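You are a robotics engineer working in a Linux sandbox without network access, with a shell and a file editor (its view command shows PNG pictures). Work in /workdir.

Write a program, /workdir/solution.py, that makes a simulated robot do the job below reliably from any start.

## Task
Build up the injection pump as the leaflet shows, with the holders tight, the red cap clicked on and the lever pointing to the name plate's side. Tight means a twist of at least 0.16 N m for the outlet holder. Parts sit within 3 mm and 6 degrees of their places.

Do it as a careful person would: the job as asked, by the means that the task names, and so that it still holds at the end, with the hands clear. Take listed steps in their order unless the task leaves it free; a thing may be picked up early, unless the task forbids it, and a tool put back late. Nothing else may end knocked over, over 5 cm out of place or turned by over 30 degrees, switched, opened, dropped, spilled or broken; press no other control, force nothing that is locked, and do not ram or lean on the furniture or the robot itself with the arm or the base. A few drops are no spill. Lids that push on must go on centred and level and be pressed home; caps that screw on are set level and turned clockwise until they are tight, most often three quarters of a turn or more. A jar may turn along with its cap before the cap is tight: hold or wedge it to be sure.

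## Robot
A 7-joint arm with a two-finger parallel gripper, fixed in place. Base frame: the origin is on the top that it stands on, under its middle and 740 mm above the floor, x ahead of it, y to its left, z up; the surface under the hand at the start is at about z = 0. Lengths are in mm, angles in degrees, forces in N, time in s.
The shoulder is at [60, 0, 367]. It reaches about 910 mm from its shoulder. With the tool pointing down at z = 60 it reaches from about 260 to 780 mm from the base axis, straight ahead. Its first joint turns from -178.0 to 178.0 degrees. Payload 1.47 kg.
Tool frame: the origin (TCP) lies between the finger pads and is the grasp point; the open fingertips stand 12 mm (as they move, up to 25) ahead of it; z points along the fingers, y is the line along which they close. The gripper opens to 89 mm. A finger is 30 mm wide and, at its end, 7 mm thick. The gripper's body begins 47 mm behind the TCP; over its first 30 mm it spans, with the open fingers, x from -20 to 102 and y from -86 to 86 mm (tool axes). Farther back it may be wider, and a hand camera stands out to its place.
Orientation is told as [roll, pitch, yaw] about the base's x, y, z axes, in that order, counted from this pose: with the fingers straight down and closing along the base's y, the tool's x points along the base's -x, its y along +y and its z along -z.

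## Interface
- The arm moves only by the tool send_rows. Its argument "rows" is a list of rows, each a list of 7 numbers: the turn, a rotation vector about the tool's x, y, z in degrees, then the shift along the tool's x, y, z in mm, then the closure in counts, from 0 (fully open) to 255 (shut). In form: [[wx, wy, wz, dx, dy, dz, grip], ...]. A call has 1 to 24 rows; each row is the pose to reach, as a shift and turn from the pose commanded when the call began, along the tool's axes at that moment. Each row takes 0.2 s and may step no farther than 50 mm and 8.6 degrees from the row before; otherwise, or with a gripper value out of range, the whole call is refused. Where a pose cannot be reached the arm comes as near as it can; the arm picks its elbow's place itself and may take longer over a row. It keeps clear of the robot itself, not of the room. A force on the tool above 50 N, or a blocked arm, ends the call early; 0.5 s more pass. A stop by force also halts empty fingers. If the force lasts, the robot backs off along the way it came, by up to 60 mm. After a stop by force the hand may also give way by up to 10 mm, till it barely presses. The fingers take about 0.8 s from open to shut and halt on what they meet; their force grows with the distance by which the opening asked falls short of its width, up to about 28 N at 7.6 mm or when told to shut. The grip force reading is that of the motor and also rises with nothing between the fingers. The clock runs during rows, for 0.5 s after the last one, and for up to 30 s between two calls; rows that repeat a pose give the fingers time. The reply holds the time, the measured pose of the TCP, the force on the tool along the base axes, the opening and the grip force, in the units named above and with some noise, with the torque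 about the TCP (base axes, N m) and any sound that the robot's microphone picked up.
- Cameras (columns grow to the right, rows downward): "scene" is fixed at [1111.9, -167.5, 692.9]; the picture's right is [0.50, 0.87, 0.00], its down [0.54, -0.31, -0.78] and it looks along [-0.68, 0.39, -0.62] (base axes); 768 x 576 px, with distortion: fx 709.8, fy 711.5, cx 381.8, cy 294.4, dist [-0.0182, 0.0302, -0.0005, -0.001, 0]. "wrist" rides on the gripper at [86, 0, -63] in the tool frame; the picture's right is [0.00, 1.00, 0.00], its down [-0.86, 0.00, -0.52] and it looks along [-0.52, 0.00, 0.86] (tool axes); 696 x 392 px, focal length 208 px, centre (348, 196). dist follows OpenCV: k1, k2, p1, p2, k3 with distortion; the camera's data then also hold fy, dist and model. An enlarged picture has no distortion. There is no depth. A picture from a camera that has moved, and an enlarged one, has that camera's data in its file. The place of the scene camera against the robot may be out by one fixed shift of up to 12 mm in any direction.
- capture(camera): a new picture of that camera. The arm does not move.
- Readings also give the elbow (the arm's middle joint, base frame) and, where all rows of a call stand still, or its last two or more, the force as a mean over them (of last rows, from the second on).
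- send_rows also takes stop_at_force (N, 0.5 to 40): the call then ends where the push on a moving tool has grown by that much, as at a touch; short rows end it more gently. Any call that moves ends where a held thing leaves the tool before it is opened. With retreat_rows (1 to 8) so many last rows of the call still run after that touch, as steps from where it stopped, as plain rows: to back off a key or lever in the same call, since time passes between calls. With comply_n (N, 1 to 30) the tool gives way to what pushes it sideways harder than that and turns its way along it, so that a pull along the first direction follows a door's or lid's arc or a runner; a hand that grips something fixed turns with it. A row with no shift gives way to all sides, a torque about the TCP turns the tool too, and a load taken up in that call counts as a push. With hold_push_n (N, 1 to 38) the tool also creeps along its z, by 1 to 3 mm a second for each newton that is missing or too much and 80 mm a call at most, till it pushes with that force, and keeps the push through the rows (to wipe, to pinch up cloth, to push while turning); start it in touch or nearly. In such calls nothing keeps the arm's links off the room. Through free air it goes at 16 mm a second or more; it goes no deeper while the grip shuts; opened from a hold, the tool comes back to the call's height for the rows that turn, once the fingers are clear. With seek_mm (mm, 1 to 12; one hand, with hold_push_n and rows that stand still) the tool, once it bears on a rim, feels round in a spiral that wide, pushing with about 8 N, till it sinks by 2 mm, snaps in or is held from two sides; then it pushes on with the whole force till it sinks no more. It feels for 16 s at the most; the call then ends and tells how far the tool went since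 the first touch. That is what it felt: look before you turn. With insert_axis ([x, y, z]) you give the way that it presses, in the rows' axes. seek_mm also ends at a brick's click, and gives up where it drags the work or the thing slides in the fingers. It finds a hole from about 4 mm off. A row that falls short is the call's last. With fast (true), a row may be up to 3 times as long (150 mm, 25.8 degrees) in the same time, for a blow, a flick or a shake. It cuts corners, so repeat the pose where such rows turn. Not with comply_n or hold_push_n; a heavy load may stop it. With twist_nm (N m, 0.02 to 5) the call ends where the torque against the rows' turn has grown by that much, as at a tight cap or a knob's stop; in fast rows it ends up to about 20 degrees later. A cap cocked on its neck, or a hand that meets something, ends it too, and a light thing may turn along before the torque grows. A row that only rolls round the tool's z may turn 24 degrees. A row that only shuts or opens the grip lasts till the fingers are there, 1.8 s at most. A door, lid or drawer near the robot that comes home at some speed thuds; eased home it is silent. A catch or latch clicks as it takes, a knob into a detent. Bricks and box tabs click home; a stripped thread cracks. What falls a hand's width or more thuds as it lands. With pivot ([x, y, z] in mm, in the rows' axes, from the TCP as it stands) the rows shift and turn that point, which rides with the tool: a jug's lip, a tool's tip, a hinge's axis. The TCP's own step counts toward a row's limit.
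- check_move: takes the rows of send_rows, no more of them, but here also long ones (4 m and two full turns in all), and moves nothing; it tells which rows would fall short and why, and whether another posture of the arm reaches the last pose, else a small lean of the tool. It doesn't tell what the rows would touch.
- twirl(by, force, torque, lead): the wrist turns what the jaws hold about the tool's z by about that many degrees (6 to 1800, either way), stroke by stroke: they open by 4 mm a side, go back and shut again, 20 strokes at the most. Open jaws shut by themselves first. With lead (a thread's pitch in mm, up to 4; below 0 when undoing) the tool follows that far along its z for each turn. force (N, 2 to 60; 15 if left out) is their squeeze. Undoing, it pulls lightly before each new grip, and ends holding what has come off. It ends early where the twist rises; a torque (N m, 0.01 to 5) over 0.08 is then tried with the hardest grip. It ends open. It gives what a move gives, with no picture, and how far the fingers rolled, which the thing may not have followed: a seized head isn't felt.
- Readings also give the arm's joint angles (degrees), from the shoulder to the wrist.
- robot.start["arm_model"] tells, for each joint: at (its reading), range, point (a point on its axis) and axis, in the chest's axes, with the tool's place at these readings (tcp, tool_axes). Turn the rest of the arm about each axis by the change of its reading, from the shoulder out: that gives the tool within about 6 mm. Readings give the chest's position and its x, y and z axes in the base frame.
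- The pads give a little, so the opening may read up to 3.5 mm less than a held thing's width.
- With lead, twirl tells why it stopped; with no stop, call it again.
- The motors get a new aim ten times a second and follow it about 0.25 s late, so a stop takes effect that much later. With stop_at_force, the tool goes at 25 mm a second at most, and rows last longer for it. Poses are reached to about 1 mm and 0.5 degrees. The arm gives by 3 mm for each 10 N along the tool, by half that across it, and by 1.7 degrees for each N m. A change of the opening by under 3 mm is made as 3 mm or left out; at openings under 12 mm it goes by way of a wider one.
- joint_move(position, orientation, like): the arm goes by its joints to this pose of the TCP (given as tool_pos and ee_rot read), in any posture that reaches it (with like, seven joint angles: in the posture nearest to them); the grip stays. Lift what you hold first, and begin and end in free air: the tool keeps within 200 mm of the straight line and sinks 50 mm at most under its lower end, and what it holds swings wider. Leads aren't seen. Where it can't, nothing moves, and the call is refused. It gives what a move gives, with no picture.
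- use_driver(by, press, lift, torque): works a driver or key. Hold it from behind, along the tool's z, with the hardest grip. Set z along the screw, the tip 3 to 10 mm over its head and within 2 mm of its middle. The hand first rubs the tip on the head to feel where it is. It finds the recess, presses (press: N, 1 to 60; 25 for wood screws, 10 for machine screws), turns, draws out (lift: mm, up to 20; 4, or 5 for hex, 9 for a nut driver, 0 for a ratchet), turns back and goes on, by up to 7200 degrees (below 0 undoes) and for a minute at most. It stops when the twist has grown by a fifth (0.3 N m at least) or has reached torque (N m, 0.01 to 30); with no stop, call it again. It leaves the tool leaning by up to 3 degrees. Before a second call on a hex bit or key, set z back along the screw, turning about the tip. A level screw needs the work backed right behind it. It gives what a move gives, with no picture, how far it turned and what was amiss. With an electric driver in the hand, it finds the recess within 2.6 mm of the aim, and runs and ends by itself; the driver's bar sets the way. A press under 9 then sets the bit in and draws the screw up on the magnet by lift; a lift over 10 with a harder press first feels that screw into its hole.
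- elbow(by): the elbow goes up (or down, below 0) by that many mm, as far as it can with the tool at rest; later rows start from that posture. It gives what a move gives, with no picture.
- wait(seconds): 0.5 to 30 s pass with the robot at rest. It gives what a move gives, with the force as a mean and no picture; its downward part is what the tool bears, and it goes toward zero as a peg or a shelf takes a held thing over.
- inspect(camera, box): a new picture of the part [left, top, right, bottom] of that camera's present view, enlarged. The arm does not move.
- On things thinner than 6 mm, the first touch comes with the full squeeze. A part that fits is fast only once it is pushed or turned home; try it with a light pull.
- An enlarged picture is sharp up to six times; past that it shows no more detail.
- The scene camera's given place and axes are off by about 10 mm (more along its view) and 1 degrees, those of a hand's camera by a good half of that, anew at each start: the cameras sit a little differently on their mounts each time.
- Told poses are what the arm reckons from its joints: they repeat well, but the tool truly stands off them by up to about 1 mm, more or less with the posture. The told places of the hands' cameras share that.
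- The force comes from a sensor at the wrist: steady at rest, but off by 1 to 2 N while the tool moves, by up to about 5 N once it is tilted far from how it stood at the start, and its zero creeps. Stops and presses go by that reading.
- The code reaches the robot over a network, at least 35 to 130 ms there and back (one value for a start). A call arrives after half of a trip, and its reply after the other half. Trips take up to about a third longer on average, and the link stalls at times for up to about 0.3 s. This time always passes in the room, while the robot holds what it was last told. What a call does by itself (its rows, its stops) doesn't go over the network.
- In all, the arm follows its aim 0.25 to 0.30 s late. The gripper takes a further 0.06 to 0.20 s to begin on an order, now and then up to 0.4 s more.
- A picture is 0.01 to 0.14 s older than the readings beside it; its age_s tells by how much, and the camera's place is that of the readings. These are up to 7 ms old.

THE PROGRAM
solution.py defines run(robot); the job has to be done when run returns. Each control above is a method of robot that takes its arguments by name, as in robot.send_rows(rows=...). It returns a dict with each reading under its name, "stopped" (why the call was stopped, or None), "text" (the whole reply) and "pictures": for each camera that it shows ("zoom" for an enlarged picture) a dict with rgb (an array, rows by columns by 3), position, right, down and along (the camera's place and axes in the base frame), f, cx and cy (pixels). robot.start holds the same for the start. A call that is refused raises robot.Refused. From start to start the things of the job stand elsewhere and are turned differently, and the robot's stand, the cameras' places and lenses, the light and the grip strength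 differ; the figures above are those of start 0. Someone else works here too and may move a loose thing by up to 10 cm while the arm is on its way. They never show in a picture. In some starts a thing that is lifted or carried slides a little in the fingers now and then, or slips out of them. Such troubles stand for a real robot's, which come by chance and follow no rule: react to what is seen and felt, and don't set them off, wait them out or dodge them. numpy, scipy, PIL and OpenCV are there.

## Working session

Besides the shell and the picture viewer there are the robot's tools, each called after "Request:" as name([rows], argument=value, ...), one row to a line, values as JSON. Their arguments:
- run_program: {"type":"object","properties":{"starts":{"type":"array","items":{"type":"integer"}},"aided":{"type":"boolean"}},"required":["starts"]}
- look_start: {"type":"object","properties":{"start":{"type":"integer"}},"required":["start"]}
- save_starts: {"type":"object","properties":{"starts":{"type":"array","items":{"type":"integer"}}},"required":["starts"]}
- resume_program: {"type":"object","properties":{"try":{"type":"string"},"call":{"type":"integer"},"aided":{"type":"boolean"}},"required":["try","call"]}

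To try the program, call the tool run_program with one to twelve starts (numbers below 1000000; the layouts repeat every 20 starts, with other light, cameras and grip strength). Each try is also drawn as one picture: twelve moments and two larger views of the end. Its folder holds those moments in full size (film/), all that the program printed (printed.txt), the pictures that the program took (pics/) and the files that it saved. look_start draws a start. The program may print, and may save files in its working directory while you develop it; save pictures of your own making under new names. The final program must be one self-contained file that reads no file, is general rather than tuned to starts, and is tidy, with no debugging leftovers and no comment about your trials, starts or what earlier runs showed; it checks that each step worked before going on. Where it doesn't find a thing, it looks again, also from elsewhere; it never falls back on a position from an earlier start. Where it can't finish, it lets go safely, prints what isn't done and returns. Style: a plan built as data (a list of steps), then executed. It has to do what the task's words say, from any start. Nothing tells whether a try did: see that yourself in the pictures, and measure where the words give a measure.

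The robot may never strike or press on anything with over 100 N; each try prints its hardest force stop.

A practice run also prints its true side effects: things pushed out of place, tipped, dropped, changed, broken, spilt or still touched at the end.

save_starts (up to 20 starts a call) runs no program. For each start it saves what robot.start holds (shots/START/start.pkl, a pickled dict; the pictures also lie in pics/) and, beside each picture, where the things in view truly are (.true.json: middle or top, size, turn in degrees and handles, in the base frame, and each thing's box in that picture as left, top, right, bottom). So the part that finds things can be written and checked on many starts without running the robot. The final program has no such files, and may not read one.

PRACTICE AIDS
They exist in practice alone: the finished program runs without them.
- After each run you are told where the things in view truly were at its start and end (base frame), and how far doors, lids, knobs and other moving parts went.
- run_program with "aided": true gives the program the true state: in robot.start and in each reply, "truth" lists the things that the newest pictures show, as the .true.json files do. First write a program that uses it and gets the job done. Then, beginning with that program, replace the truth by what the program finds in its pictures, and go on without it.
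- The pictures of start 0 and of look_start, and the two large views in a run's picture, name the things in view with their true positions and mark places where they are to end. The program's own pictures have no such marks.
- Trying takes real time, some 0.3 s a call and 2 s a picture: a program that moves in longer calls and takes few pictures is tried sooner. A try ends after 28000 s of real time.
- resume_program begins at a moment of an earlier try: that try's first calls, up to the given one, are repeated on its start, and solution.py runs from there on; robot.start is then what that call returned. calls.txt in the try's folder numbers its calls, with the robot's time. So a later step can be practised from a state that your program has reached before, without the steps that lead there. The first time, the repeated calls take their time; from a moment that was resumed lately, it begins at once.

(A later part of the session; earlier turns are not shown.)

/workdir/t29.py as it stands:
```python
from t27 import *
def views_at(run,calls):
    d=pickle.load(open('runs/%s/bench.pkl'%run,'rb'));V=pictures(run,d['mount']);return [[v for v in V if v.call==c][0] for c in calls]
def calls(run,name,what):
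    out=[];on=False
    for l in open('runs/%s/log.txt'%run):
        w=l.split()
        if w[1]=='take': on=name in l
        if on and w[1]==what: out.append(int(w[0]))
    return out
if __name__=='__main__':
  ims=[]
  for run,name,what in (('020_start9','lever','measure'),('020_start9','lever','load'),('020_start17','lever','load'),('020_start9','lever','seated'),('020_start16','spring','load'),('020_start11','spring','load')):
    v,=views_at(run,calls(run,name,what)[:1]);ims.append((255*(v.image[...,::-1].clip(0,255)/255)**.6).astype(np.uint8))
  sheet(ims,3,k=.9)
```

Request:
run_program(starts=[407,410,418,419,420,421,422,423,424,425])

```text
start 407: the program ran to its end; ended at 1361 s after 620 calls; force stops 0; side effects: none; picture: runs/045_start407/film.png
truly, at the start (base frame, mm): pumping element middle [658.0, 111.0, 26.0], turned -56.0 degrees; delivery valve middle [640.0, 325.0, 53.0], turned 0.0 degrees; delivery spring middle [640.0, 275.0, 57.0], turned 0.0 degrees; pumping element middle [637.0, 171.0, 26.0], turned -105.0 degrees; delivery valve middle [690.0, 325.0, 53.0], turned 0.0 degrees; delivery spring middle [690.0, 275.0, 57.0], turned 0.0 degrees; pumping element middle [736.0, 483.0, 26.0], turned 174.0 degrees; delivery valve middle [740.0, 325.0, 53.0], turned 0.0 degrees; delivery spring middle [740.0, 275.0, 57.0], turned 0.0 degrees; dipstick middle [420.0, 218.0, 8.0], turned -89.0 degrees; speed lever middle [535.0, 85.0, 8.0], turned -149.0 degrees; outlet holder middle [285.0, 230.0, 17.0], turned -38.0 degrees; outlet holder middle [282.0, 135.0, 17.0], turned 32.0 degrees; outlet holder middle [384.0, 142.0, 17.0], turned -111.0 degrees; breather cap middle [493.0, 214.0, 10.0], turned -18.0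 degrees
truly, at the end (base frame, mm): dipstick middle [278.0, 325.0, 60.0], turned -42.0 degrees; speed lever middle [518.0, 285.0, 79.0], turned 0.0 degrees; outlet holder middle [390.0, 325.0, 133.0], turned -73.0 degrees; outlet holder middle [448.0, 325.0, 133.0], turned -43.0 degrees; outlet holder middle [332.0, 325.0, 133.0], turned -163.0 degrees; breather cap middle [518.0, 345.0, 81.0], turned -3.0 degrees; leaflet middle [449.0, 527.0, 133.0], turned 1.0 degrees; pump parts block middle [687.0, 302.0, 27.0], turned 0.0 degrees
The pump is built up.

start 410: the program did not end by itself; ended at 2694 s after 1089 calls; force stops 0; side effects: none; picture: runs/045_start410/film.png
truly, at the start (base frame, mm): pumping element middle [254.0, 526.0, 26.0], turned -141.0 degrees; delivery valve middle [219.0, 669.0, 53.0], turned 49.0 degrees; delivery spring middle [257.0, 637.0, 57.0], turned 49.0 degrees; pumping element middle [305.0, 346.0, 26.0], turned -101.0 degrees; delivery valve middle [252.0, 707.0, 53.0], turned 49.0 degrees; delivery spring middle [290.0, 675.0, 57.0], turned 49.0 degrees; pumping element middle [141.0, 650.0, 26.0], turned -157.0 degrees; delivery valve middle [284.0, 745.0, 53.0], turned 49.0 degrees; delivery spring middle [322.0, 713.0, 57.0], turned 49.0 degrees; dipstick middle [362.0, 732.0, 8.0], turned 58.0 degrees; speed lever middle [221.0, 431.0, 8.0], turned -50.0 degrees; outlet holder middle [72.0, 366.0, 17.0], turned 64.0 degrees; outlet holder middle [179.0, 305.0, 17.0], turned 111.0 degrees; outlet holder middle [431.0, 526.0, 17.0], turned 39.0 degrees; breather cap middle [-127.0, 326.0, 10.0], turned 150.0 degrees
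truly, at the end (base frame, mm): dipstick middle [222.0, 427.0, 8.0], turned 45.0 degrees; speed lever middle [129.0, 533.0, 79.0], turned 45.0 degrees; outlet holder middle [-30.0, 429.0, 133.0], turned -43.0 degrees; outlet holder middle [11.0, 470.0, 133.0], turned -27.0 degrees; outlet holder middle [52.0, 511.0, 133.0], turned 106.0 degrees; breather cap middle [87.0, 575.0, 81.0], turned 28.0 degrees; pump parts block middle [246.0, 664.0, 27.0], turned 49.0 degrees; pump nut middle [-173.0, 251.0, 90.0], turned 45.0 degrees
outlet holder 3: the part did not come up with the hand
dipstick: the part did not come up with the hand
dipstick: the arm was stopped on its way: the held thing left the tool; the commanded pose is now the measured one
dipstick: the arm was stopped on its way: the held thing left the tool; the commanded pose is now the measured one
dipstick: the part did not come up with the hand
dipstick: the part is not in the hand

start 418: the program ran to its end; ended at 1306 s after 597 calls; force stops 0; side effects: none; picture: runs/045_start418/film.png
truly, at the start (base frame, mm): pumping element middle [462.0, 335.0, 26.0], turned 151.0 degrees; delivery valve middle [525.0, 291.0, 53.0], turned 1.0 degrees; delivery spring middle [526.0, 241.0, 57.0], turned 1.0 degrees; pumping element middle [389.0, 341.0, 26.0], turned 63.0 degrees; delivery valve middle [575.0, 292.0, 53.0], turned 1.0 degrees; delivery spring middle [576.0, 242.0, 57.0], turned 1.0 degrees; pumping element middle [674.0, 101.0, 26.0], turned -108.0 degrees; delivery valve middle [625.0, 293.0, 53.0], turned 1.0 degrees; delivery spring middle [626.0, 243.0, 57.0], turned 1.0 degrees; dipstick middle [445.0, 64.0, 8.0], turned 48.0 degrees; speed lever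 middle [563.0, 89.0, 8.0], turned -50.0 degrees; outlet holder middle [192.0, 94.0, 17.0], turned 179.0 degrees; outlet holder middle [318.0, 128.0, 17.0], turned -36.0 degrees; outlet holder middle [342.0, 72.0, 17.0], turned -59.0 degrees; breather cap middle [413.0, 143.0, 10.0], turned 85.0 degrees; leaflet middle [310.0, 506.0, 133.0], turned 7.0 degrees
truly, at the end (base frame, mm): dipstick middle [178.0, 275.0, 60.0], turned 50.0 degrees; speed lever middle [418.0, 235.0, 79.0], turned 1.0 degrees; outlet holder middle [348.0, 275.0, 133.0], turned -71.0 degrees; outlet holder middle [290.0, 275.0, 133.0], turned -67.0 degrees; outlet holder middle [232.0, 275.0, 133.0], turned 150.0 degrees; breather cap middle [418.0, 295.0, 81.0], turned 99.0 degrees; pump parts block middle [576.0, 267.0, 27.0], turned 1.0 degrees; leaflet middle [310.0, 506.0, 133.0], turned 7.0 degrees
The pump is built up.

start 419: the program did not end by itself; ended at 2580 s after 1047 calls; force stops 0; side effects: none; picture: runs/045_start419/film.png
truly, at the start (base frame, mm): pumping element middle [334.0, 458.0, 26.0], turned 57.0 degrees; delivery valve middle [178.0, 673.0, 53.0], turned 41.0 degrees; delivery spring middle [210.0, 635.0, 57.0], turned 41.0 degrees; pumping element middle [361.0, 585.0, 26.0], turned 109.0 degrees; delivery valve middle [216.0, 705.0, 53.0], turned 41.0 degrees; delivery spring middle [248.0, 668.0, 57.0], turned 41.0 degrees; pumping element middle [293.0, 791.0, 26.0], turned -144.0 degrees; delivery valve middle [254.0, 738.0, 53.0], turned 41.0 degrees; delivery spring middle [286.0, 700.0, 57.0], turned 41.0 degrees; dipstick middle [61.0, 331.0, 9.0], turned -17.0 degrees; speed lever middle [126.0, 389.0,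 8.0], turned 22.0 degrees; outlet holder middle [145.0, 590.0, 17.0], turned -30.0 degrees; outlet holder middle [4.0, 282.0, 17.0], turned 28.0 degrees; outlet holder middle [18.0, 587.0, 17.0], turned 30.0 degrees; breather cap middle [175.0, 427.0, 10.0], turned -2.0 degrees; pump nut middle [-173.0, 251.0, 90.0], turned 45.0 degrees
truly, at the end (base frame, mm): dipstick middle [379.0, 471.0, 8.0], turned 97.0 degrees; speed lever middle [129.0, 533.0, 79.0], turned 45.0 degrees; outlet holder middle [52.0, 511.0, 133.0], turned 18.0 degrees; outlet holder middle [-30.0, 429.0, 133.0], turned 138.0 degrees; outlet holder middle [11.0, 470.0, 133.0], turned -33.0 degrees; breather cap middle [87.0, 575.0, 81.0], turned 149.0 degrees; pump parts block middle [232.0, 687.0, 27.0], turned 41.0 degrees
pumping element 1: the part did not come up with the hand
dipstick: the arm was stopped on its way: the held thing left the tool; the commanded pose is now the measured one
dipstick: the arm was stopped on its way: the held thing left the tool; the commanded pose is now the measured one
dipstick: the arm was stopped on its way: the held thing left the tool; the commanded pose is now the measured one
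dipstick: the part did not come up with the hand

start 420: the program ran to its end; ended at 1474 s after 701 calls; force stops 0; side effects: none; picture: runs/045_start420/film.png
truly, at the start (base frame, mm): pumping element middle [610.0, 71.0, 26.0], turned 35.0 degrees; delivery valve middle [590.0, 325.0, 53.0], turned 0.0 degrees; delivery spring middle [590.0, 275.0, 57.0], turned 0.0 degrees; pumping element middle [754.0, 206.0, 26.0], turned 20.0 degrees; delivery valve middle [640.0, 325.0, 53.0], turned 0.0 degrees; delivery spring middle [640.0, 275.0, 57.0], turned 0.0 degrees; pumping element middle [441.0, 223.0, 26.0], turned -107.0 degrees; delivery valve middle [690.0, 325.0, 53.0], turned 0.0 degrees; delivery spring middle [690.0, 275.0, 57.0], turned 0.0 degrees; dipstick middle [751.0, 393.0, 8.0], turned -147.0 degrees; speed lever middle [194.0, 123.0, 8.0], turned 140.0 degrees; outlet holder middle [407.0, 44.0, 17.0], turned 89.0 degrees; outlet holder middle [311.0, 201.0, 17.0], turned 50.0 degrees; outlet holder middle [518.0, 408.0, 17.0], turned 94.0 degrees; breather cap middle [443.0, 427.0, 10.0], turned -33.0 degrees; pump nut middle [55.0, 300.0, 90.0], turned 0.0 degrees
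truly, at the end (base frame, mm): dipstick middle [228.0, 325.0, 60.0], turned 75.0 degrees; speed lever middle [468.0, 285.0, 79.0], turned 0.0 degrees; outlet holder middle [282.0, 325.0, 133.0], turned 150.0 degrees; outlet holder middle [340.0, 325.0, 133.0], turned -74.0 degrees; outlet holder middle [398.0, 325.0, 133.0], turned -45.0 degrees; breather cap middle [468.0, 345.0, 81.0], turned -109.0 degrees; pump parts block middle [640.0, 300.0, 27.0], turned 0.0 degrees; leaflet middle [357.0, 597.0, 133.0], turned 3.0 degrees; pump nut middle [55.0, 300.0, 90.0], turned 0.0 degrees
outlet holder 2: the part did not come up with the hand
The pump is built up.

start 421: the program ran to its end; ended at 1358 s after 612 calls; force stops 0; side effects: none; picture: runs/045_start421/film.png
truly, at the start (base frame, mm): pumping element middle [567.0, 46.0, 26.0], turned -119.0 degrees; delivery valve middle [604.0, 289.0, 53.0], turned -4.0 degrees; delivery spring middle [600.0, 239.0, 57.0], turned -4.0 degrees; pumping element middle [495.0, 215.0, 26.0], turned 74.0 degrees; delivery valve middle [653.0, 285.0, 53.0], turned -4.0 degrees; delivery spring middle [649.0, 235.0, 57.0], turned -4.0 degrees; pumping element middle [554.0, 398.0, 26.0], turned 161.0 degrees; delivery valve middle [703.0, 281.0, 53.0], turned -4.0 degrees; delivery spring middle [699.0, 232.0, 57.0], turned -4.0 degrees; dipstick middle [675.0, 451.0, 8.0], turned 131.0 degrees; speed lever middle [733.0, 446.0, 8.0], turned 155.0 degrees; outlet holder middle [218.0, 184.0, 17.0], turned -173.0 degrees; outlet holder middle [327.0, 199.0, 17.0], turned 24.0 degrees; outlet holder middle [445.0, 131.0, 17.0], turned -3.0 degrees; breather cap middle [506.0, 406.0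, 10.0], turned -91.0 degrees
truly, at the end (base frame, mm): dipstick middle [228.0, 325.0, 60.0], turned 71.0 degrees; speed lever middle [468.0, 285.0, 79.0], turned -1.0 degrees; outlet holder middle [398.0, 325.0, 133.0], turned -81.0 degrees; outlet holder middle [340.0, 325.0, 133.0], turned -72.0 degrees; outlet holder middle [282.0, 325.0, 133.0], turned 107.0 degrees; breather cap middle [468.0, 345.0, 81.0], turned -121.0 degrees; pump parts block middle [651.0, 260.0, 27.0], turned -4.0 degrees; leaflet middle [404.0, 557.0, 133.0], turned -5.0 degrees; pump nut middle [55.0, 300.0, 90.0], turned 0.0 degrees
The pump is built up.

start 422: the program ran to its end; ended at 1382 s after 679 calls; force stops 0; side effects: none; picture: runs/045_start422/film.png
truly, at the start (base frame, mm): pumping element middle [638.0, 414.0, 26.0], turned -31.0 degrees; delivery valve middle [620.0, 318.0, 53.0], turned -3.0 degrees; delivery spring middle [618.0, 268.0, 57.0], turned -3.0 degrees; pumping element middle [616.0, 89.0, 26.0], turned -78.0 degrees; delivery valve middle [670.0, 316.0, 53.0], turned -3.0 degrees; delivery spring middle [668.0, 266.0, 57.0], turned -3.0 degrees; pumping element middle [442.0, 433.0, 26.0], turned 47.0 degrees; delivery valve middle [720.0, 313.0, 53.0], turned -3.0 degrees; delivery spring middle [718.0, 264.0, 57.0], turned -3.0 degrees; dipstick middle [763.0, 272.0, 8.0], turned -21.0 degrees; speed lever middle [337.0, 209.0, 8.0], turned -156.0 degrees; outlet holder middle [449.0, 131.0, 17.0], turned -142.0 degrees; outlet holder middle [508.0, 141.0, 17.0], turned 40.0 degrees; outlet holder middle [725.0, 114.0, 17.0], turned 170.0 degrees; breather cap middle [552.0, 229.0, 10.0], turned -147.0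 degrees; pump nut middle [105.0, 300.0, 90.0], turned 0.0 degrees
truly, at the end (base frame, mm): dipstick middle [278.0, 325.0, 60.0], turned -103.0 degrees; speed lever middle [518.0, 285.0, 79.0], turned 0.0 degrees; outlet holder middle [332.0, 325.0, 133.0], turned -157.0 degrees; outlet holder middle [390.0, 325.0, 133.0], turned -73.0 degrees; outlet holder middle [448.0, 325.0, 133.0], turned -58.0 degrees; breather cap middle [518.0, 345.0, 81.0], turned 109.0 degrees; pump parts block middle [635.0, 293.0, 27.0], turned -4.0 degrees; leaflet middle [444.0, 577.0, 133.0], turned 4.0 degrees; pump nut middle [105.0, 300.0, 90.0], turned 0.0 degrees
The pump is built up.

start 423: the program ran to its end; ended at 1689 s after 829 calls; force stops 0; side effects: none; picture: runs/045_start423/film.png
truly, at the start (base frame, mm): pumping element middle [239.0, -363.0, 10.0], turned -89.0 degrees; delivery valve middle [330.0, -615.0, 53.0], turned -90.0 degrees; delivery spring middle [280.0, -615.0, 57.0], turned -90.0 degrees; pumping element middle [433.0, -745.0, 26.0], turned -93.0 degrees; delivery valve middle [331.0, -665.0, 53.0], turned -90.0 degrees; delivery spring middle [281.0, -665.0, 57.0], turned -90.0 degrees; pumping element middle [395.0, -533.0, 26.0], turned 38.0 degrees; delivery valve middle [331.0, -715.0, 53.0], turned -90.0 degrees; delivery spring middle [281.0, -715.0, 57.0], turned -90.0 degrees; dipstick middle [273.0, -551.0, 8.0], turned -89.0 degrees; speed lever middle [150.0, -351.0, 8.0], turned 80.0 degrees; outlet holder middle [153.0, -452.0, 17.0], turned -73.0 degrees; outlet holder middle [49.0, -253.0, 17.0], turned 177.0 degrees; outlet holder middle [57.0, -574.0, 17.0], turned -90.0 degrees; breather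 cap middle [221.0, -223.0, 10.0], turned 177.0 degrees; leaflet middle [555.0, -483.0, 133.0], turned -94.0 degrees
truly, at the end (base frame, mm): dipstick middle [325.0, -228.0, 60.0], turned -38.0 degrees; speed lever middle [286.0, -468.0, 79.0], turned -89.0 degrees; outlet holder middle [325.0, -282.0, 133.0], turned -163.0 degrees; outlet holder middle [325.0, -398.0, 133.0], turned -145.0 degrees; outlet holder middle [325.0, -340.0, 133.0], turned -161.0 degrees; breather cap middle [345.0, -468.0, 81.0], turned 115.0 degrees; leaflet middle [555.0, -483.0, 133.0], turned -94.0 degrees; pump parts block middle [305.0, -665.0, 27.0], turned -90.0 degrees; pump nut middle [300.0, -55.0, 90.0], turned -90.0 degrees
pumping element 3: no pumping element is to be seen
The pump is built up.

start 424: the program ran to its end; ended at 1360 s after 666 calls; force stops 0; side effects: none; picture: runs/045_start424/film.png
truly, at the start (base frame, mm): pumping element middle [457.0, 211.0, 26.0], turned -25.0 degrees; delivery valve middle [590.0, 325.0, 53.0], turned 0.0 degrees; delivery spring middle [590.0, 275.0, 57.0], turned 0.0 degrees; pumping element middle [637.0, 517.0, 26.0], turned -137.0 degrees; delivery valve middle [640.0, 325.0, 53.0], turned 0.0 degrees; delivery spring middle [640.0, 275.0, 57.0], turned 0.0 degrees; pumping element middle [639.0, 102.0, 26.0], turned 64.0 degrees; delivery valve middle [690.0, 325.0, 53.0], turned 0.0 degrees; delivery spring middle [690.0, 275.0, 57.0], turned 0.0 degrees; dipstick middle [747.0, 237.0, 8.0], turned -174.0 degrees; speed lever middle [553.0, 140.0, 8.0], turned 144.0 degrees; outlet holder middle [384.0, 191.0, 17.0], turned 79.0 degrees; outlet holder middle [259.0, 196.0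, 17.0], turned 164.0 degrees; outlet holder middle [412.0, 404.0, 17.0], turned 171.0 degrees; breather cap middle [399.0, 109.0, 10.0], turned 46.0 degrees; leaflet middle [374.0, 570.0, 133.0], turned 1.0 degrees
truly, at the end (base frame, mm): dipstick middle [228.0, 325.0, 60.0], turned 73.0 degrees; speed lever middle [468.0, 285.0, 79.0], turned -1.0 degrees; outlet holder middle [282.0, 325.0, 133.0], turned 152.0 degrees; outlet holder middle [398.0, 325.0, 133.0], turned -74.0 degrees; outlet holder middle [340.0, 325.0, 133.0], turned -83.0 degrees; breather cap middle [468.0, 345.0, 81.0], turned 152.0 degrees; pump parts block middle [640.0, 300.0, 27.0], turned 0.0 degrees; leaflet middle [374.0, 570.0, 133.0], turned 1.0 degrees; pump nut middle [55.0, 300.0, 90.0], turned 0.0 degrees
lever: the part is not in the hand
lever: the arm was stopped on its way: the held thing left the tool; the commanded pose is now the measured one
The pump is built up.

start 425: the program ran to its end; ended at 1541 s after 738 calls; force stops 0; side effects: none; picture: runs/045_start425/film.png
truly, at the start (base frame, mm): pumping element middle [806.0, 289.0, 26.0], turned 149.0 degrees; delivery valve middle [640.0, 277.0, 53.0], turned 1.0 degrees; delivery spring middle [641.0, 227.0, 57.0], turned 1.0 degrees; pumping element middle [568.0, -32.0, 26.0], turned -48.0 degrees; delivery valve middle [690.0, 278.0, 53.0], turned 1.0 degrees; delivery spring middle [691.0, 228.0, 57.0], turned 1.0 degrees; pumping element middle [495.0, 175.0, 26.0], turned -179.0 degrees; delivery valve middle [740.0, 279.0, 53.0], turned 1.0 degrees; delivery spring middle [741.0, 229.0, 57.0], turned 1.0 degrees; dipstick middle [471.0, 86.0, 8.0], turned -67.0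 degrees; speed lever middle [553.0, 214.0, 8.0], turned -39.0 degrees; outlet holder middle [419.0, 105.0, 17.0], turned -68.0 degrees; outlet holder middle [478.0, 46.0, 17.0], turned 168.0 degrees; outlet holder middle [458.0, 354.0, 17.0], turned 124.0 degrees; breather cap middle [619.0, 95.0, 10.0], turned 38.0 degrees
truly, at the end (base frame, mm): dipstick middle [278.0, 275.0, 60.0], turned 51.0 degrees; speed lever middle [518.0, 235.0, 79.0], turned 0.0 degrees; outlet holder middle [390.0, 275.0, 133.0], turned -75.0 degrees; outlet holder middle [332.0, 275.0, 133.0], turned -89.0 degrees; outlet holder middle [448.0, 275.0, 133.0], turned -44.0 degrees; breather cap middle [518.0, 295.0, 81.0], turned 172.0 degrees; leaflet middle [510.0, 500.0, 133.0], turned 0.0 degrees; pump parts block middle [691.0, 253.0, 27.0], turned 1.0 degrees; pump nut middle [105.0, 250.0, 90.0], turned 0.0 degrees
outlet holder 2: the arm was stopped on its way: the held thing left the tool; the commanded pose is now the measured one
lever: the part is not in the hand
The pump is built up.
```

```bash
cd /workdir; for r in 410 419; do echo == $r; tail -3 runs/045_start$r/printed.txt | cut -c1-200; tail -3 runs/045_start$r/calls.txt; awk '/== dipstick/{on=1} on' runs/045_start$r/log.txt | grep -E "take|grip|load|TROUBLE|bring|drag|==" | cut -c1-130; done; free -m; cat /sys/fs/cgroup/memory.max 2>/dev/null; pgrep -af t84
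```

```text
== 410
dipstick: the arm was stopped on its way: the held thing left the tool; the commanded pose is now the measured one
dipstick: the part did not come up with the hand
dipstick: the part is not in the hand
1084 2693.2 s joint_move
1085 2694.3 s wait
1086 2694.3 s inspect
 572 == dipstick t=1258
 572 drag 0 [-29. -33.   0.] [329.59 757.32  55.41] [ 0.23  0.41 -0.88]
 583 dragged [-26.19 -30.52   6.89] [4.1, 4.9, 5.6] None
 634 take dipstick [361. 733.   8.] RELAY cost 7.0 tilt 25/93 w64
 645 grip 64.4 64.0 [-0.02 -0.31 -0.01  0.21 -0.07  0.08]
 646 bring 1.0 tilt 10 [  78.   10.   -0.  153.   34.   18. -104.]
 650 load [0.86 0.86] [ 2.13 -0.17 -0.04 -0.05 -1.09 -0.48]
 657 take dipstick [129. 350.   8.] RELAY cost 3.5 tilt 4/90 w6
 670 grip 6 6.0 [-0.43  0.2   0.3  -0.12 -0.1   0.31]
 671 bring 0.8 tilt 4 [ 56.  37.  -0. 106.  -1.  33.  11.]
 675 load [0.8 0.8] [ 0.1  -0.13 -0.21 -0.09  0.06 -0.  ]
 683 take dipstick [380. 471.   8.] RELAY cost 3.6 tilt 4/90 w6
 692 grip 6 6.0 [ 0.41  0.31 -0.04 -0.   -0.08 -0.16]
 693 bring 0.9 tilt 4 [ 76.   6.   3. 156.  -2.  22.  -9.]
 696 load [0.81 0.81] [ 0.75  0.24 -0.26  0.34 -0.18  0.  ]
 703 take dipstick [121. 330.   8.] RELAY cost 3.3 tilt 4/90 w6
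 713 grip 6 6.0 [-0.64  0.23 -0.45 -0.01 -0.11 -0.09]
 714 bring 0.7 tilt 4 [ 63.  22.   0. 130.  -3.  31. -24.]
 717 load [0.85 0.85] [ 0.87  0.24 -0.51  0.27 -0.49 -0.  ]
 727 take dipstick [264. 414.   8.] RELAY cost 3.3 tilt 4/90 w6
 738 grip 6 6.0 [ 0.6  -0.28 -0.26 -0.11 -0.34 -0.07]
 741 TROUBLE the part did not come up with the hand
 747 == dipstick t=1698
 747 take dipstick [270. 399.   8.] RELAY cost 3.4 tilt 4/90 w6
 754 grip 6 6.0 [ 0.25  0.3   0.42 -0.08  0.17  0.35]
 755 bring 0.7 tilt 4 [ 74.  25.   1. 127.   6.  26. 116.]
 758 load [0.81 0.81] [ 0.44  0.14 -0.45 -0.21  0.14 -0.  ]
 765 take dipstick [196. 459.   8.] RELAY cost 3.4 tilt 4/90 w6
 774 grip 6 6.0 [-0.17 -0.18 -0.49 -0.11  0.28 -0.17]
 775 bring 0.8 tilt 4 [  54.   21.   -1.  135.   -8.   23. -116.]
 779 load [0.79 0.79] [ 0.08  0.1   0.25  0.28  0.06 -0.  ]
 787 take dipstick [321. 357.   8.] RELAY cost 3.4 tilt 4/90 w6
 794 grip 6 6.0 [-0.18  0.07 -0.06 -0.29  0.31  0.1 ]
 795 bring 0.8 tilt 4 [ 78.   8.   1. 153.  12.  19.  68.]
 797 TROUBLE the arm was stopped on its way: the held thing left the tool; the commanded pose is now the measured one
 805 == dipstick t=1882
 805 take dipstick [145. 342.   8.] RELAY cost 3.4 tilt 4/90 w6
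 816 grip 6 6.0 [ 0.12  0.66  0.25 -0.1   0.13 -0.03]
 817 bring 0.7 tilt 4 [ 62.  24.  -2. 127.  -5.  30. -66.]
 818 TROUBLE the arm was stopped on its way: the held thing left the tool; the commanded pose is now the measured one
 826 == dipstick t=1948
 826 take dipstick [232. 402.   8.] RELAY cost 3.5 tilt 4/90 w6
 838 grip 6 6.0 [-0.26 -0.06 -0.1  -0.07 -0.11 -0.4 ]
 839 bring 0.7 tilt 4 [ 80.   8.  -0. 157.   4.  12. -14.]
 843 load [0.84 0.84] [ 0.3  -0.07 -0.3   0.19 -0.13 -0.  ]
 851 take dipstick [126. 330.   8.] RELAY cost 3.4 tilt 4/90 w6
 864 grip 6 6.0 [-0.53 -0.2  -0.66 -0.    0.01  0.01]
 865 bring 0.8 tilt 4 [ 78.  23. -14. 130.   7.  32. 151.]
 869 load [0.72 0.72] [ 0.94 -0.06  0.44  0.1  -0.6   0.  ]
 878 take dipstick [264. 414.   8.] RELAY cost 3.5 tilt 4/90 w6
 891 grip 6 6.0 [ 0.03 -0.6   0.29 -0.43  0.08 -0.4 ]
 894 TROUBLE the part did not come up with the hand
 900 == dipstick t=2150
 900 take dipstick [261. 390.   8.] RELAY cost 3.6 tilt 4/90 w6
 910 grip 6 6.0 [ 0.45  0.07 -0.73 -0.03 -0.19 -0.35]
 911 bring 0.9 tilt 3 [ 69.  24.   5. 127.  -0.  31.  34.]
 914 load [0.75 0.75] [ 0.45  0.28 -0.17  0.53  0.12  0.  ]
 924 take dipstick [195. 457.   8.] RELAY cost 3.6 tilt 4/90 w6
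 934 grip 6 6.0 [-0.11  0.34  0.43 -0.01 -0.06 -0.12]
 935 bring 0.7 tilt 4 [ 76.   8.  -7. 155.  10.  13. 150.]
 938 load [0.83 0.83] [ 0.52  0.16 -0.47  0.28  0.07  0.  ]
 948 take dipstick [193. 315.   8.] RELAY cost 3.4 tilt 4/90 w6
 955 grip 6 6.0 [ 0.09  0.02 -0.18 -0.22 -0.04 -0.22]
 956 bring 0.7 tilt 4 [ 58.  20.  -8. 135.  13.  22. 129.]
 959 load [0.82 0.82] [ 0.1   0.12 -0.11  0.32  0.27  0.  ]
 967 take dipstick [349. 329.   8.] RELAY cost 3.3 tilt 4/90 w6
 974 grip 6 6.0 [-0.14  0.13  0.03 -0.   -0.13  0.  ]
 975 bring 0.7 tilt 4 [ 75.   6.   5. 156.   4.  21.  31.]
 978 load [0.79 0.79] [ 0.21  0.3  -0.1   0.21  0.19  0.  ]
 988 take dipstick [130. 327.   8.] RELAY cost 3.4 tilt 4/90 w6
 998 take dipstick [124. 329.   8.] RELAY cost 3.4 tilt 4/90 w6
1010 grip 6 0.0 [-0.69  0.14 -0.85 -0.02  0.1  -0.19]
1010 TROUBLE the part is not in the hand
1018 == dipstick t=2503
1018 take dipstick [ 30. 372.   8.] RELAY cost 4.4 tilt 4/90 w13
1031 grip 13 12.8 [ 0.78 -0.63 -0.34 -0.01 -0.12 -0.07]
1032 bring 1.1 tilt 4 [ 51.  20.  -4. 135.  12.  25.  82.]
1035 load [0.61 0.61] [ 0.07  0.44 -2.32  0.37  0.39  0.  ]
1045 take dipstick [336. 343.   8.] RELAY cost 3.3 tilt 4/90 w6
1052 grip 6 6.0 [-0.25 -0.24  0.29  0.   -0.02  0.01]
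1053 bring 0.6 tilt 4 [ 59.  35.  -0. 109.   4.  33. 145.]
1056 load [0.82 0.82] [-0.05  0.07 -0.31  0.06  0.38 -0.  ]
1063 take dipstick [350. 470.   8.] RELAY cost 3.3 tilt 4/90 w6
1075 grip 6 6.0 [ 0.29 -0.18  0.1   0.1  -0.18 -0.02]
1076 bring 0.6 tilt 4 [ 69.  23.   1. 131.   7.  25. 109.]
1079 load [0.81 0.81] [ 0.14  0.16 -0.26  0.19  0.41  0.  ]
== 419
dipstick: the arm was stopped on its way: the held thing left the tool; the commanded pose is now the measured one
dipstick: the arm was stopped on its way: the held thing left the tool; the commanded pose is now the measured one
dipstick: the part did not come up with the hand
1045 2578.7 s joint_move
1046 2579.7 s wait
1047 2579.8 s inspect
 591 == dipstick t=1306
 591 take dipstick [ 61. 332.   8.] RELAY cost 3.4 tilt 4/90 w6
 602 grip 6 6.0 [ 0.29  0.02 -0.41 -0.11 -0.09 -0.11]
 603 bring 0.8 tilt 4 [ 61.  36.  -1. 107.  -5.  37. -97.]
 606 load [0.77 0.77] [-0.18 -0.12 -0.16 -0.29  0.44  0.  ]
 616 take dipstick [336. 489.   8.] RELAY cost 3.4 tilt 4/90 w6
 625 grip 6 6.0 [-0.35 -0.28 -0.26 -0.31  0.01  0.2 ]
 626 bring 0.7 tilt 4 [ 51.  21.  -0. 135.   0.  21.   6.]
 629 load [0.76 0.76] [-0.29 -0.27 -0.25 -0.31  0.04 -0.  ]
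 635 take dipstick [344. 354.   8.] RELAY cost 3.6 tilt 4/90 w6
 649 grip 6 6.0 [-0.22  0.05 -0.72 -0.29 -0.29  0.08]
 650 bring 0.9 tilt 3 [ 71.   7.   2. 155.  -3.  22. -14.]
 651 TROUBLE the arm was stopped on its way: the held thing left the tool; the commanded pose is now the measured one
 659 == dipstick t=1504
 659 take dipstick [110. 371.   8.] RELAY cost 3.4 tilt 4/90 w6
 669 grip 6 6.0 [ 0.8  -0.26 -0.16  0.29 -0.09 -0.16]
 670 bring 0.7 tilt 4 [ 63.  22.   0. 130.  -4.  31. -23.]
 673 load [0.78 0.78] [ 0.36  0.19 -0.15 -0.04 -0.23 -0.  ]
 683 take dipstick [261. 415.   8.] RELAY cost 3.3 tilt 4/90 w6
 693 grip 6 6.0 [-0.4   0.2   0.62 -0.01  0.31 -0.11]
 694 bring 0.7 tilt 4 [  76.    9.   -0.  153.   -9.   14. -140.]
 695 TROUBLE the arm was stopped on its way: the held thing left the tool; the commanded pose is now the measured one
 703 == dipstick t=1631
 703 take dipstick [170. 457.   8.] RELAY cost 3.5 tilt 4/90 w6
 716 grip 6 6.0 [ 0.38 -0.22 -0.81  0.3   0.25 -0.06]
 717 bring 0.9 tilt 4 [  58.   38.   -0.  104.   -5.   35. -120.]
 721 load [0.77 0.77] [-0.35  0.06  0.03 -0.2   0.3   0.  ]
 728 take dipstick [364. 482.   8.] RELAY cost 3.3 tilt 4/90 w6
 741 grip 6 6.0 [ 0.51  0.18 -0.26 -0.49 -0.23  0.14]
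 742 bring 0.7 tilt 4 [ 68.  18.  -0. 137.   4.  28.  19.]
 745 load [0.73 0.73] [-0.06  0.13 -0.23 -0.38 -0.07 -0.  ]
 752 take dipstick [223. 401.   8.] RELAY cost 3.2 tilt 4/90 w6
 764 grip 6 6.0 [ 0.37  0.11 -0.39 -0.1  -0.19  0.01]
 765 bring 0.6 tilt 4 [ 51.  19.  -2. 135.   7.  28.  43.]
 768 load [0.76 0.76] [ 0.25  0.19 -0.42 -0.18  0.34 -0.  ]
 777 take dipstick [351. 330.   8.] RELAY cost 3.3 tilt 4/90 w6
 785 grip 6 6.0 [-0.15 -0.15  0.27 -0.01 -0.07 -0.16]
 786 bring 0.6 tilt 4 [ 64.  22.   5. 131.  -6.  31. -16.]
 789 load [0.8 0.8] [ 0.09  0.13 -0.02 -0.11  0.1   0.  ]
 799 take dipstick [223. 429.   8.] RELAY cost 3.4 tilt 4/90 w6
 811 grip 6 6.0 [-0.5  -0.04 -0.12  0.12 -0.14  0.31]
 812 bring 0.7 tilt 4 [ 52.  23.  -0. 130.   6.  24. 136.]
 813 TROUBLE the arm was stopped on its way: the held thing left the tool; the commanded pose is now the measured one
 821 == dipstick t=1953
 821 take dipstick [250. 389.   8.] RELAY cost 3.5 tilt 4/90 w6
 831 grip 6 6.0 [-0.45 -0.24 -0.42  0.22  0.06  0.17]
 832 bring 0.9 tilt 4 [  52.   24.   21.  132.  -22.   23. -151.]
 835 load [0.79 0.79] [-0.42  0.06 -0.23 -0.44  0.54 -0.  ]
 842 take dipstick [184. 440.   8.] RELAY cost 3.6 tilt 4/90 w6
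 854 grip 6 6.0 [ 0.05  0.11 -0.27 -0.1  -0.08  0.04]
 855 bring 0.7 tilt 4 [ 55.  38.   3. 103.  -9.  39. -85.]
 858 load [0.8 0.8] [-0.46  0.07 -0.16 -0.27  0.22 -0.  ]
 866 take dipstick [364. 486.   8.] RELAY cost 3.4 tilt 4/90 w6
 877 grip 6 6.0 [-0.03 -0.19 -0.35 -0.19  0.26  0.09]
 878 bring 0.8 tilt 4 [ 76.   8.   0. 153.  -5.  23. -24.]
 881 load [0.76 0.76] [-0.13  0.02  0.03 -0.43  0.29  0.  ]
 891 take dipstick [139. 343.   8.] RELAY cost 3.5 tilt 4/90 w6
 899 grip 6 6.0 [-0.02  0.32  0.13 -0.   -0.11 -0.04]
 900 bring 0.8 tilt 4 [ 59.  38.  -0. 103.   4.  35. 145.]
 904 load [0.78 0.78] [ 0.6   0.1  -0.39 -0.2  -0.22 -0.  ]
 914 take dipstick [362. 485.   8.] RELAY cost 3.5 tilt 4/90 w6
 921 grip 6 6.0 [ 0.17  0.45 -0.01  0.2  -0.03  0.05]
 922 bring 0.8 tilt 4 [ 79.   8.   0. 157.   2.  12. -12.]
 925 load [0.73 0.73] [-0.85 -0.22 -0.32 -0.16  0.4  -0.  ]
 932 take dipstick [124. 329.   8.] RELAY cost 3.5 tilt 4/90 w6
 945 grip 6 5.6 [-0.39  0.79 -0.44  0.18  0.21  0.37]
 946 bring 1.0 tilt 3 [  39.   38.   23.  107.  -20.   43. -152.]
 949 load [0.87 0.87] [-1.37 -0.22  0.05 -0.7   0.3  -0.  ]
 957 take dipstick [335. 486.   8.] RELAY cost 3.4 tilt 4/90 w6
 967 grip 6 6.0 [ 0.27  0.19 -0.03  0.2  -0.05  0.1 ]
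 968 bring 0.8 tilt 4 [  47.   17.    5.  139.    4.   26. -132.]
 971 load [0.81 0.81] [-0.42 -0.24 -0.11 -0.36  0.28 -0.  ]
 978 take dipstick [322. 329.   8.] RELAY cost 3.4 tilt 4/90 w6
 987 grip 6 6.0 [-0.34 -0.09 -0.33 -0.11 -0.04  0.22]
 988 bring 0.7 tilt 4 [  55.   22.   14.  131.   -7.   31. -151.]
 991 load [0.85 0.85] [ 0.15 -0.25 -0.3  -0.35  0.09 -0.  ]
1001 take dipstick [222. 429.   8.] RELAY cost 3.5 tilt 4/90 w6
1014 grip 6 6.0 [-0.61  0.31  0.27 -0.01  0.02  0.14]
1017 TROUBLE the part did not come up with the hand
1023 == dipstick t=2517
1023 take dipstick [222. 427.   8.] RELAY cost 3.3 tilt 4/90 w6
1033 grip 6 6.0 [ 0.02 -0.14 -0.35 -0.01 -0.1  -0.01]
1034 bring 0.7 tilt 4 [ 58.  37.  -1. 104.   6.  41.  51.]
1037 load [0.76 0.76] [ 0.73  0.13 -0.64 -0.22 -0.18 -0.  ]
               total        used        free      shared  buff/cache   available
Mem:            3984         288        3755          13         128        3696
Swap:              0           0           0
```

```bash
cd /workdir && cut -d' ' -f1 my/fuzz1.txt | sort | uniq -c; grep -v -E "^(direct|relay)" my/fuzz1.txt | cut -c1-110 | head -60
```

```text
      8 NONE
     23 clear
     88 direct
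     15 drag
      4 push
     74 relay
drag outlet holder 0 [317.  96.] gap 0.7 block 8 s
NONE outlet holder 90 [344. 145.] gap 0.8 block 24 s
drag delivery spring 90 [ 82. 111.] gap 2.9 leaflet 18 s
clear red cap 90 [168.  11.] gap 4.1 pump 15 s
clear delivery valve 90 [360.  19.] gap 4.5 block 9 s
clear delivery valve 90 [375. -99.] gap 6.0 block 3 s
clear delivery spring 90 [ 344. -130.] gap 1.6 block 2 s
clear lever 90 [-160.  -78.] gap 5.3 pump 1 s
clear lever 90 [ 301. -292.] gap 5.5 pumping element 2 s
NONE delivery spring 90 [243. 107.] gap 4.2 block 3 s
NONE lever 90 [281.  98.] gap 3.5 block 2 s
clear lever 90 [ 217. -139.] gap 3.2 dipstick 1 s
clear delivery spring 90 [-90. -75.] gap 2.9 lever 2 s
clear pumping element 83 [ 138. -148.] gap 4.9 pumping element 5 s
drag delivery spring 90 [-67.  65.] gap 1.4 pump 4 s
drag delivery valve 90 [-45. 117.] gap 3.1 leaflet 3 s
drag delivery spring 90 [-130.  124.] gap 5.0 leaflet 4 s
clear dipstick 94 [433.  11.] gap 1.1 pumping element 11 s
drag outlet holder 0 [ 45. 117.] gap 0.9 leaflet 12 s
clear outlet holder 0 [364. -82.] gap 5.2 block 4 s
push red cap 180 [186.  64.] gap 4.7 block 9 s
clear lever 90 [384.  -8.] gap 2.1 pumping element 2 s
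clear red cap 90 [ 208. -229.] gap 1.0 outlet holder 2 s
drag red cap 180 [-7. 76.] gap 4.5 pump 15 s
push pumping element 83 [202. 104.] gap 1.6 block 4 s
clear red cap 90 [ 296. -245.] gap 2.1 pumping element 2 s
drag delivery valve 0 [-196.  155.] gap 1.8 leaflet 11 s
NONE lever 90 [48. 65.] gap 0.9 pump 1 s
clear delivery valve 124 [-125. -142.] gap 1.0 outlet holder 2 s
clear delivery spring 0 [367.  77.] gap 2.5 block 8 s
push red cap 180 [177. 106.] gap 3.9 leaflet 12 s
NONE delivery valve 90 [261. 112.] gap 5.7 block 2 s
clear lever 90 [  65. -139.] gap 3.3 pumping element 1 s
clear pumping element 83 [115. -73.] gap 3.8 pumping element 3 s
NONE lever 177 [285. 130.] gap 4.0 leaflet 2 s
drag delivery valve 124 [83. 79.] gap 5.7 pump 4 s
clear lever 90 [ 278. -116.] gap 3.2 block 2 s
drag red cap 90 [134. 112.] gap 0.4 leaflet 5 s
clear lever 90 [-147.  -41.] gap 0.2 pump 2 s
drag red cap 90 [-164.  133.] gap 1.9 leaflet 6 s
clear red cap 180 [177. -76.] gap 0.3 block 27 s
drag red cap 180 [-25. 123.] gap 1.5 leaflet 31 s
NONE delivery spring 90 [248.  95.] gap 3.9 leaflet 17 s
clear delivery valve 124 [368. -56.] gap 3.7 pumping element 10 s
drag dipstick 94 [-17.  56.] gap 1.2 pump 15 s
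clear delivery spring 0 [388. -52.] gap 4.0 pumping element 32 s
drag pumping element 180 [318.  91.] gap 1.7 block 80 s
drag outlet holder 0 [-168.   21.] gap 5.6 pump 33 s
push red cap 90 [181.  97.] gap 5.8 block 6 s
NONE lever 90 [250. 124.] gap 3.1 leaflet 3 s
```

```bash
cd /workdir; ls; wc -l src/*.py; cat t80.py; cat t44.py
```

```text
base.py
body.py
body2.py
body3.py
body4.py
body5.py
body6.py
build.sh
dbg.py
dev.py
e1.py
e2.py
ed.py
exp.py
exp2.py
exp_drop.py
exp_head.py
final.sh
meas.py
mkset.py
mock.py
mont.py
my
pics
rd.py
rec.py
res.py
rev.py
runs
shots
solution.py
src
src_040
src_ok028
start0
t1.py
t10.py
t11.py
t12.py
t13.py
t14.py
t15.py
t16.py
t17.py
t18.py
t19.py
t2.py
t20.py
t21.py
t22.py
t23.py
t24.py
t25.py
t26.py
t27.py
t28.py
t29.py
t3.py
t30.py
t31.py
t32.py
t33.py
t34.py
t35.py
t36.py
t37.py
t38.py
t39.py
t4.py
t40.py
t41.py
t42.py
t43.py
t44.py
t45.py
t46.py
t47.py
t48.py
t49.py
t5.py
t50.py
t51.py
t52.py
t53.py
t54.py
t55.py
t56.py
t57.py
t58.py
t59.py
t6.py
t60.py
t61.py
t62.py
t63.py
t64.py
t65.py
t66.py
t67.py
t68.py
t69.py
t7.py
t70.py
t71.py
t72.py
t73.py
t74.py
t75.py
t76.py
t77.py
t78.py
t79.py
t8.py
t80.py
t81.py
t82.py
t83.py
t84.py
t9.py
   257 src/a_geometry.py
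   216 src/b_vision.py
   305 src/c_arm.py
   126 src/d_models.py
    99 src/e_camera.py
    20 src/f_plan.py
   366 src/g_bench.py
   226 src/h_grips.py
   420 src/i_fitter.py
  2035 total
from t44 import *
import sys
runs=sorted(glob.glob('runs/041_*')+glob.glob('runs/028_*'))[int(sys.argv[1])::2]
for run in runs:
    run=run[5:];cs=[int(l.split()[0]) for l in open('runs/%s/log.txt'%run) if 'take dipstick' in l and 'direct' in l];st=[int(l.split()[0]) for l in open('runs/%s/log.txt'%run) if '== dipstick' in l]
    if not cs: continue
    f,b,a=at_call(run,'state%d'%st[0],st[0]);kind=DIPSTICK;seat=b.pump.pose@PLAN[-1].seat;goal=Goal([seat],kind.drops,kind.entry+22)
    part=[p for p in b.loose if p.kind is kind][0];t0=time.time();mv=f.plan_move([part],goal);tag='direct'
    if not mv: print(run,'none','%.0f s'%(time.time()-t0));continue
    m=mv[1]
    if mv[2] is not goal: part.pose=mv[2].poses[0];m=f.planner.pickup(part,goal);tag='relay %.1f'%mv[1][0].cost
    if not m: print(run,tag,'then none');continue
    hold=inv(part.pose)@m[0].tool;put,=f.planner.deliveries(kind,hold[None],m[1],goal,part,0)
    print(run,tag,'cost %.1f tilt %.0f w %.0f drop %.1f  %.0f s'%(m[0].cost,angle(hold[:3,2],-UP),m[1],(put.tool@inv(hold))[2,3]-seat[2,3],time.time()-t0),flush=True)
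from t29 import *
def at_call(run,st,call):
    d=pickle.load(open('runs/%s/%s.pkl'%(run,st),'rb'));R=Replay(run);b=Bench(R);b.pump=Thing(PUMP,d['pump']);b.block=Thing(BLOCK,d['block']);b.camera.mount=d['mount'];b.camera.gains=d['gains']
    b.leaflet=Thing(SHEET_AND_PROP,d['sheet']);b.scenery=[Thing(NEIGHBOUR,d['pump'])];b.loose=[Thing(KINDS[k].shape,p,KINDS[k]) for k,p in d['loose']]
    b.fitted={PLAN[i]:Thing(PLAN[i].kind.shape,p,PLAN[i].kind) for i,p in d.get('fitted',[])}
    rec=[e for e in R.rec if not isinstance(e[2],str)]
    b.arm.reading=[r for n,k,r in rec[:call+1] if 'tool_pos' in r][-1];f=Fitter(b);f.done={PLAN[i] for i in d['done']};f.rec=rec
    return f,b,b.arm
if __name__=='__main__':
  for st,call in (('state527',528),('state556',557)):
    f,b,a=at_call('026_start137',st,call);step=PLAN[13];kind=CAP;part=[p for p in b.loose if p.kind is CAP][0]
    ap,w=f.planner.pickup(part,Goal([b.pump.pose@step.seat],sorted({0,kind.drop/2,kind.drop}),kind.entry+22))
    ends=np.array([a.posture,ap.posture]);print(ends.round(),a.body_room(ends),a.link_room(ends),ap.above[:3,3],a.pose[:3,3])
    for route in a.routes(ap.posture):
        legs=list(zip([ends[0]]+route,route));print(np.array([a.leg_room(*l,ends) for l in legs]),end=' ')
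    print()
```

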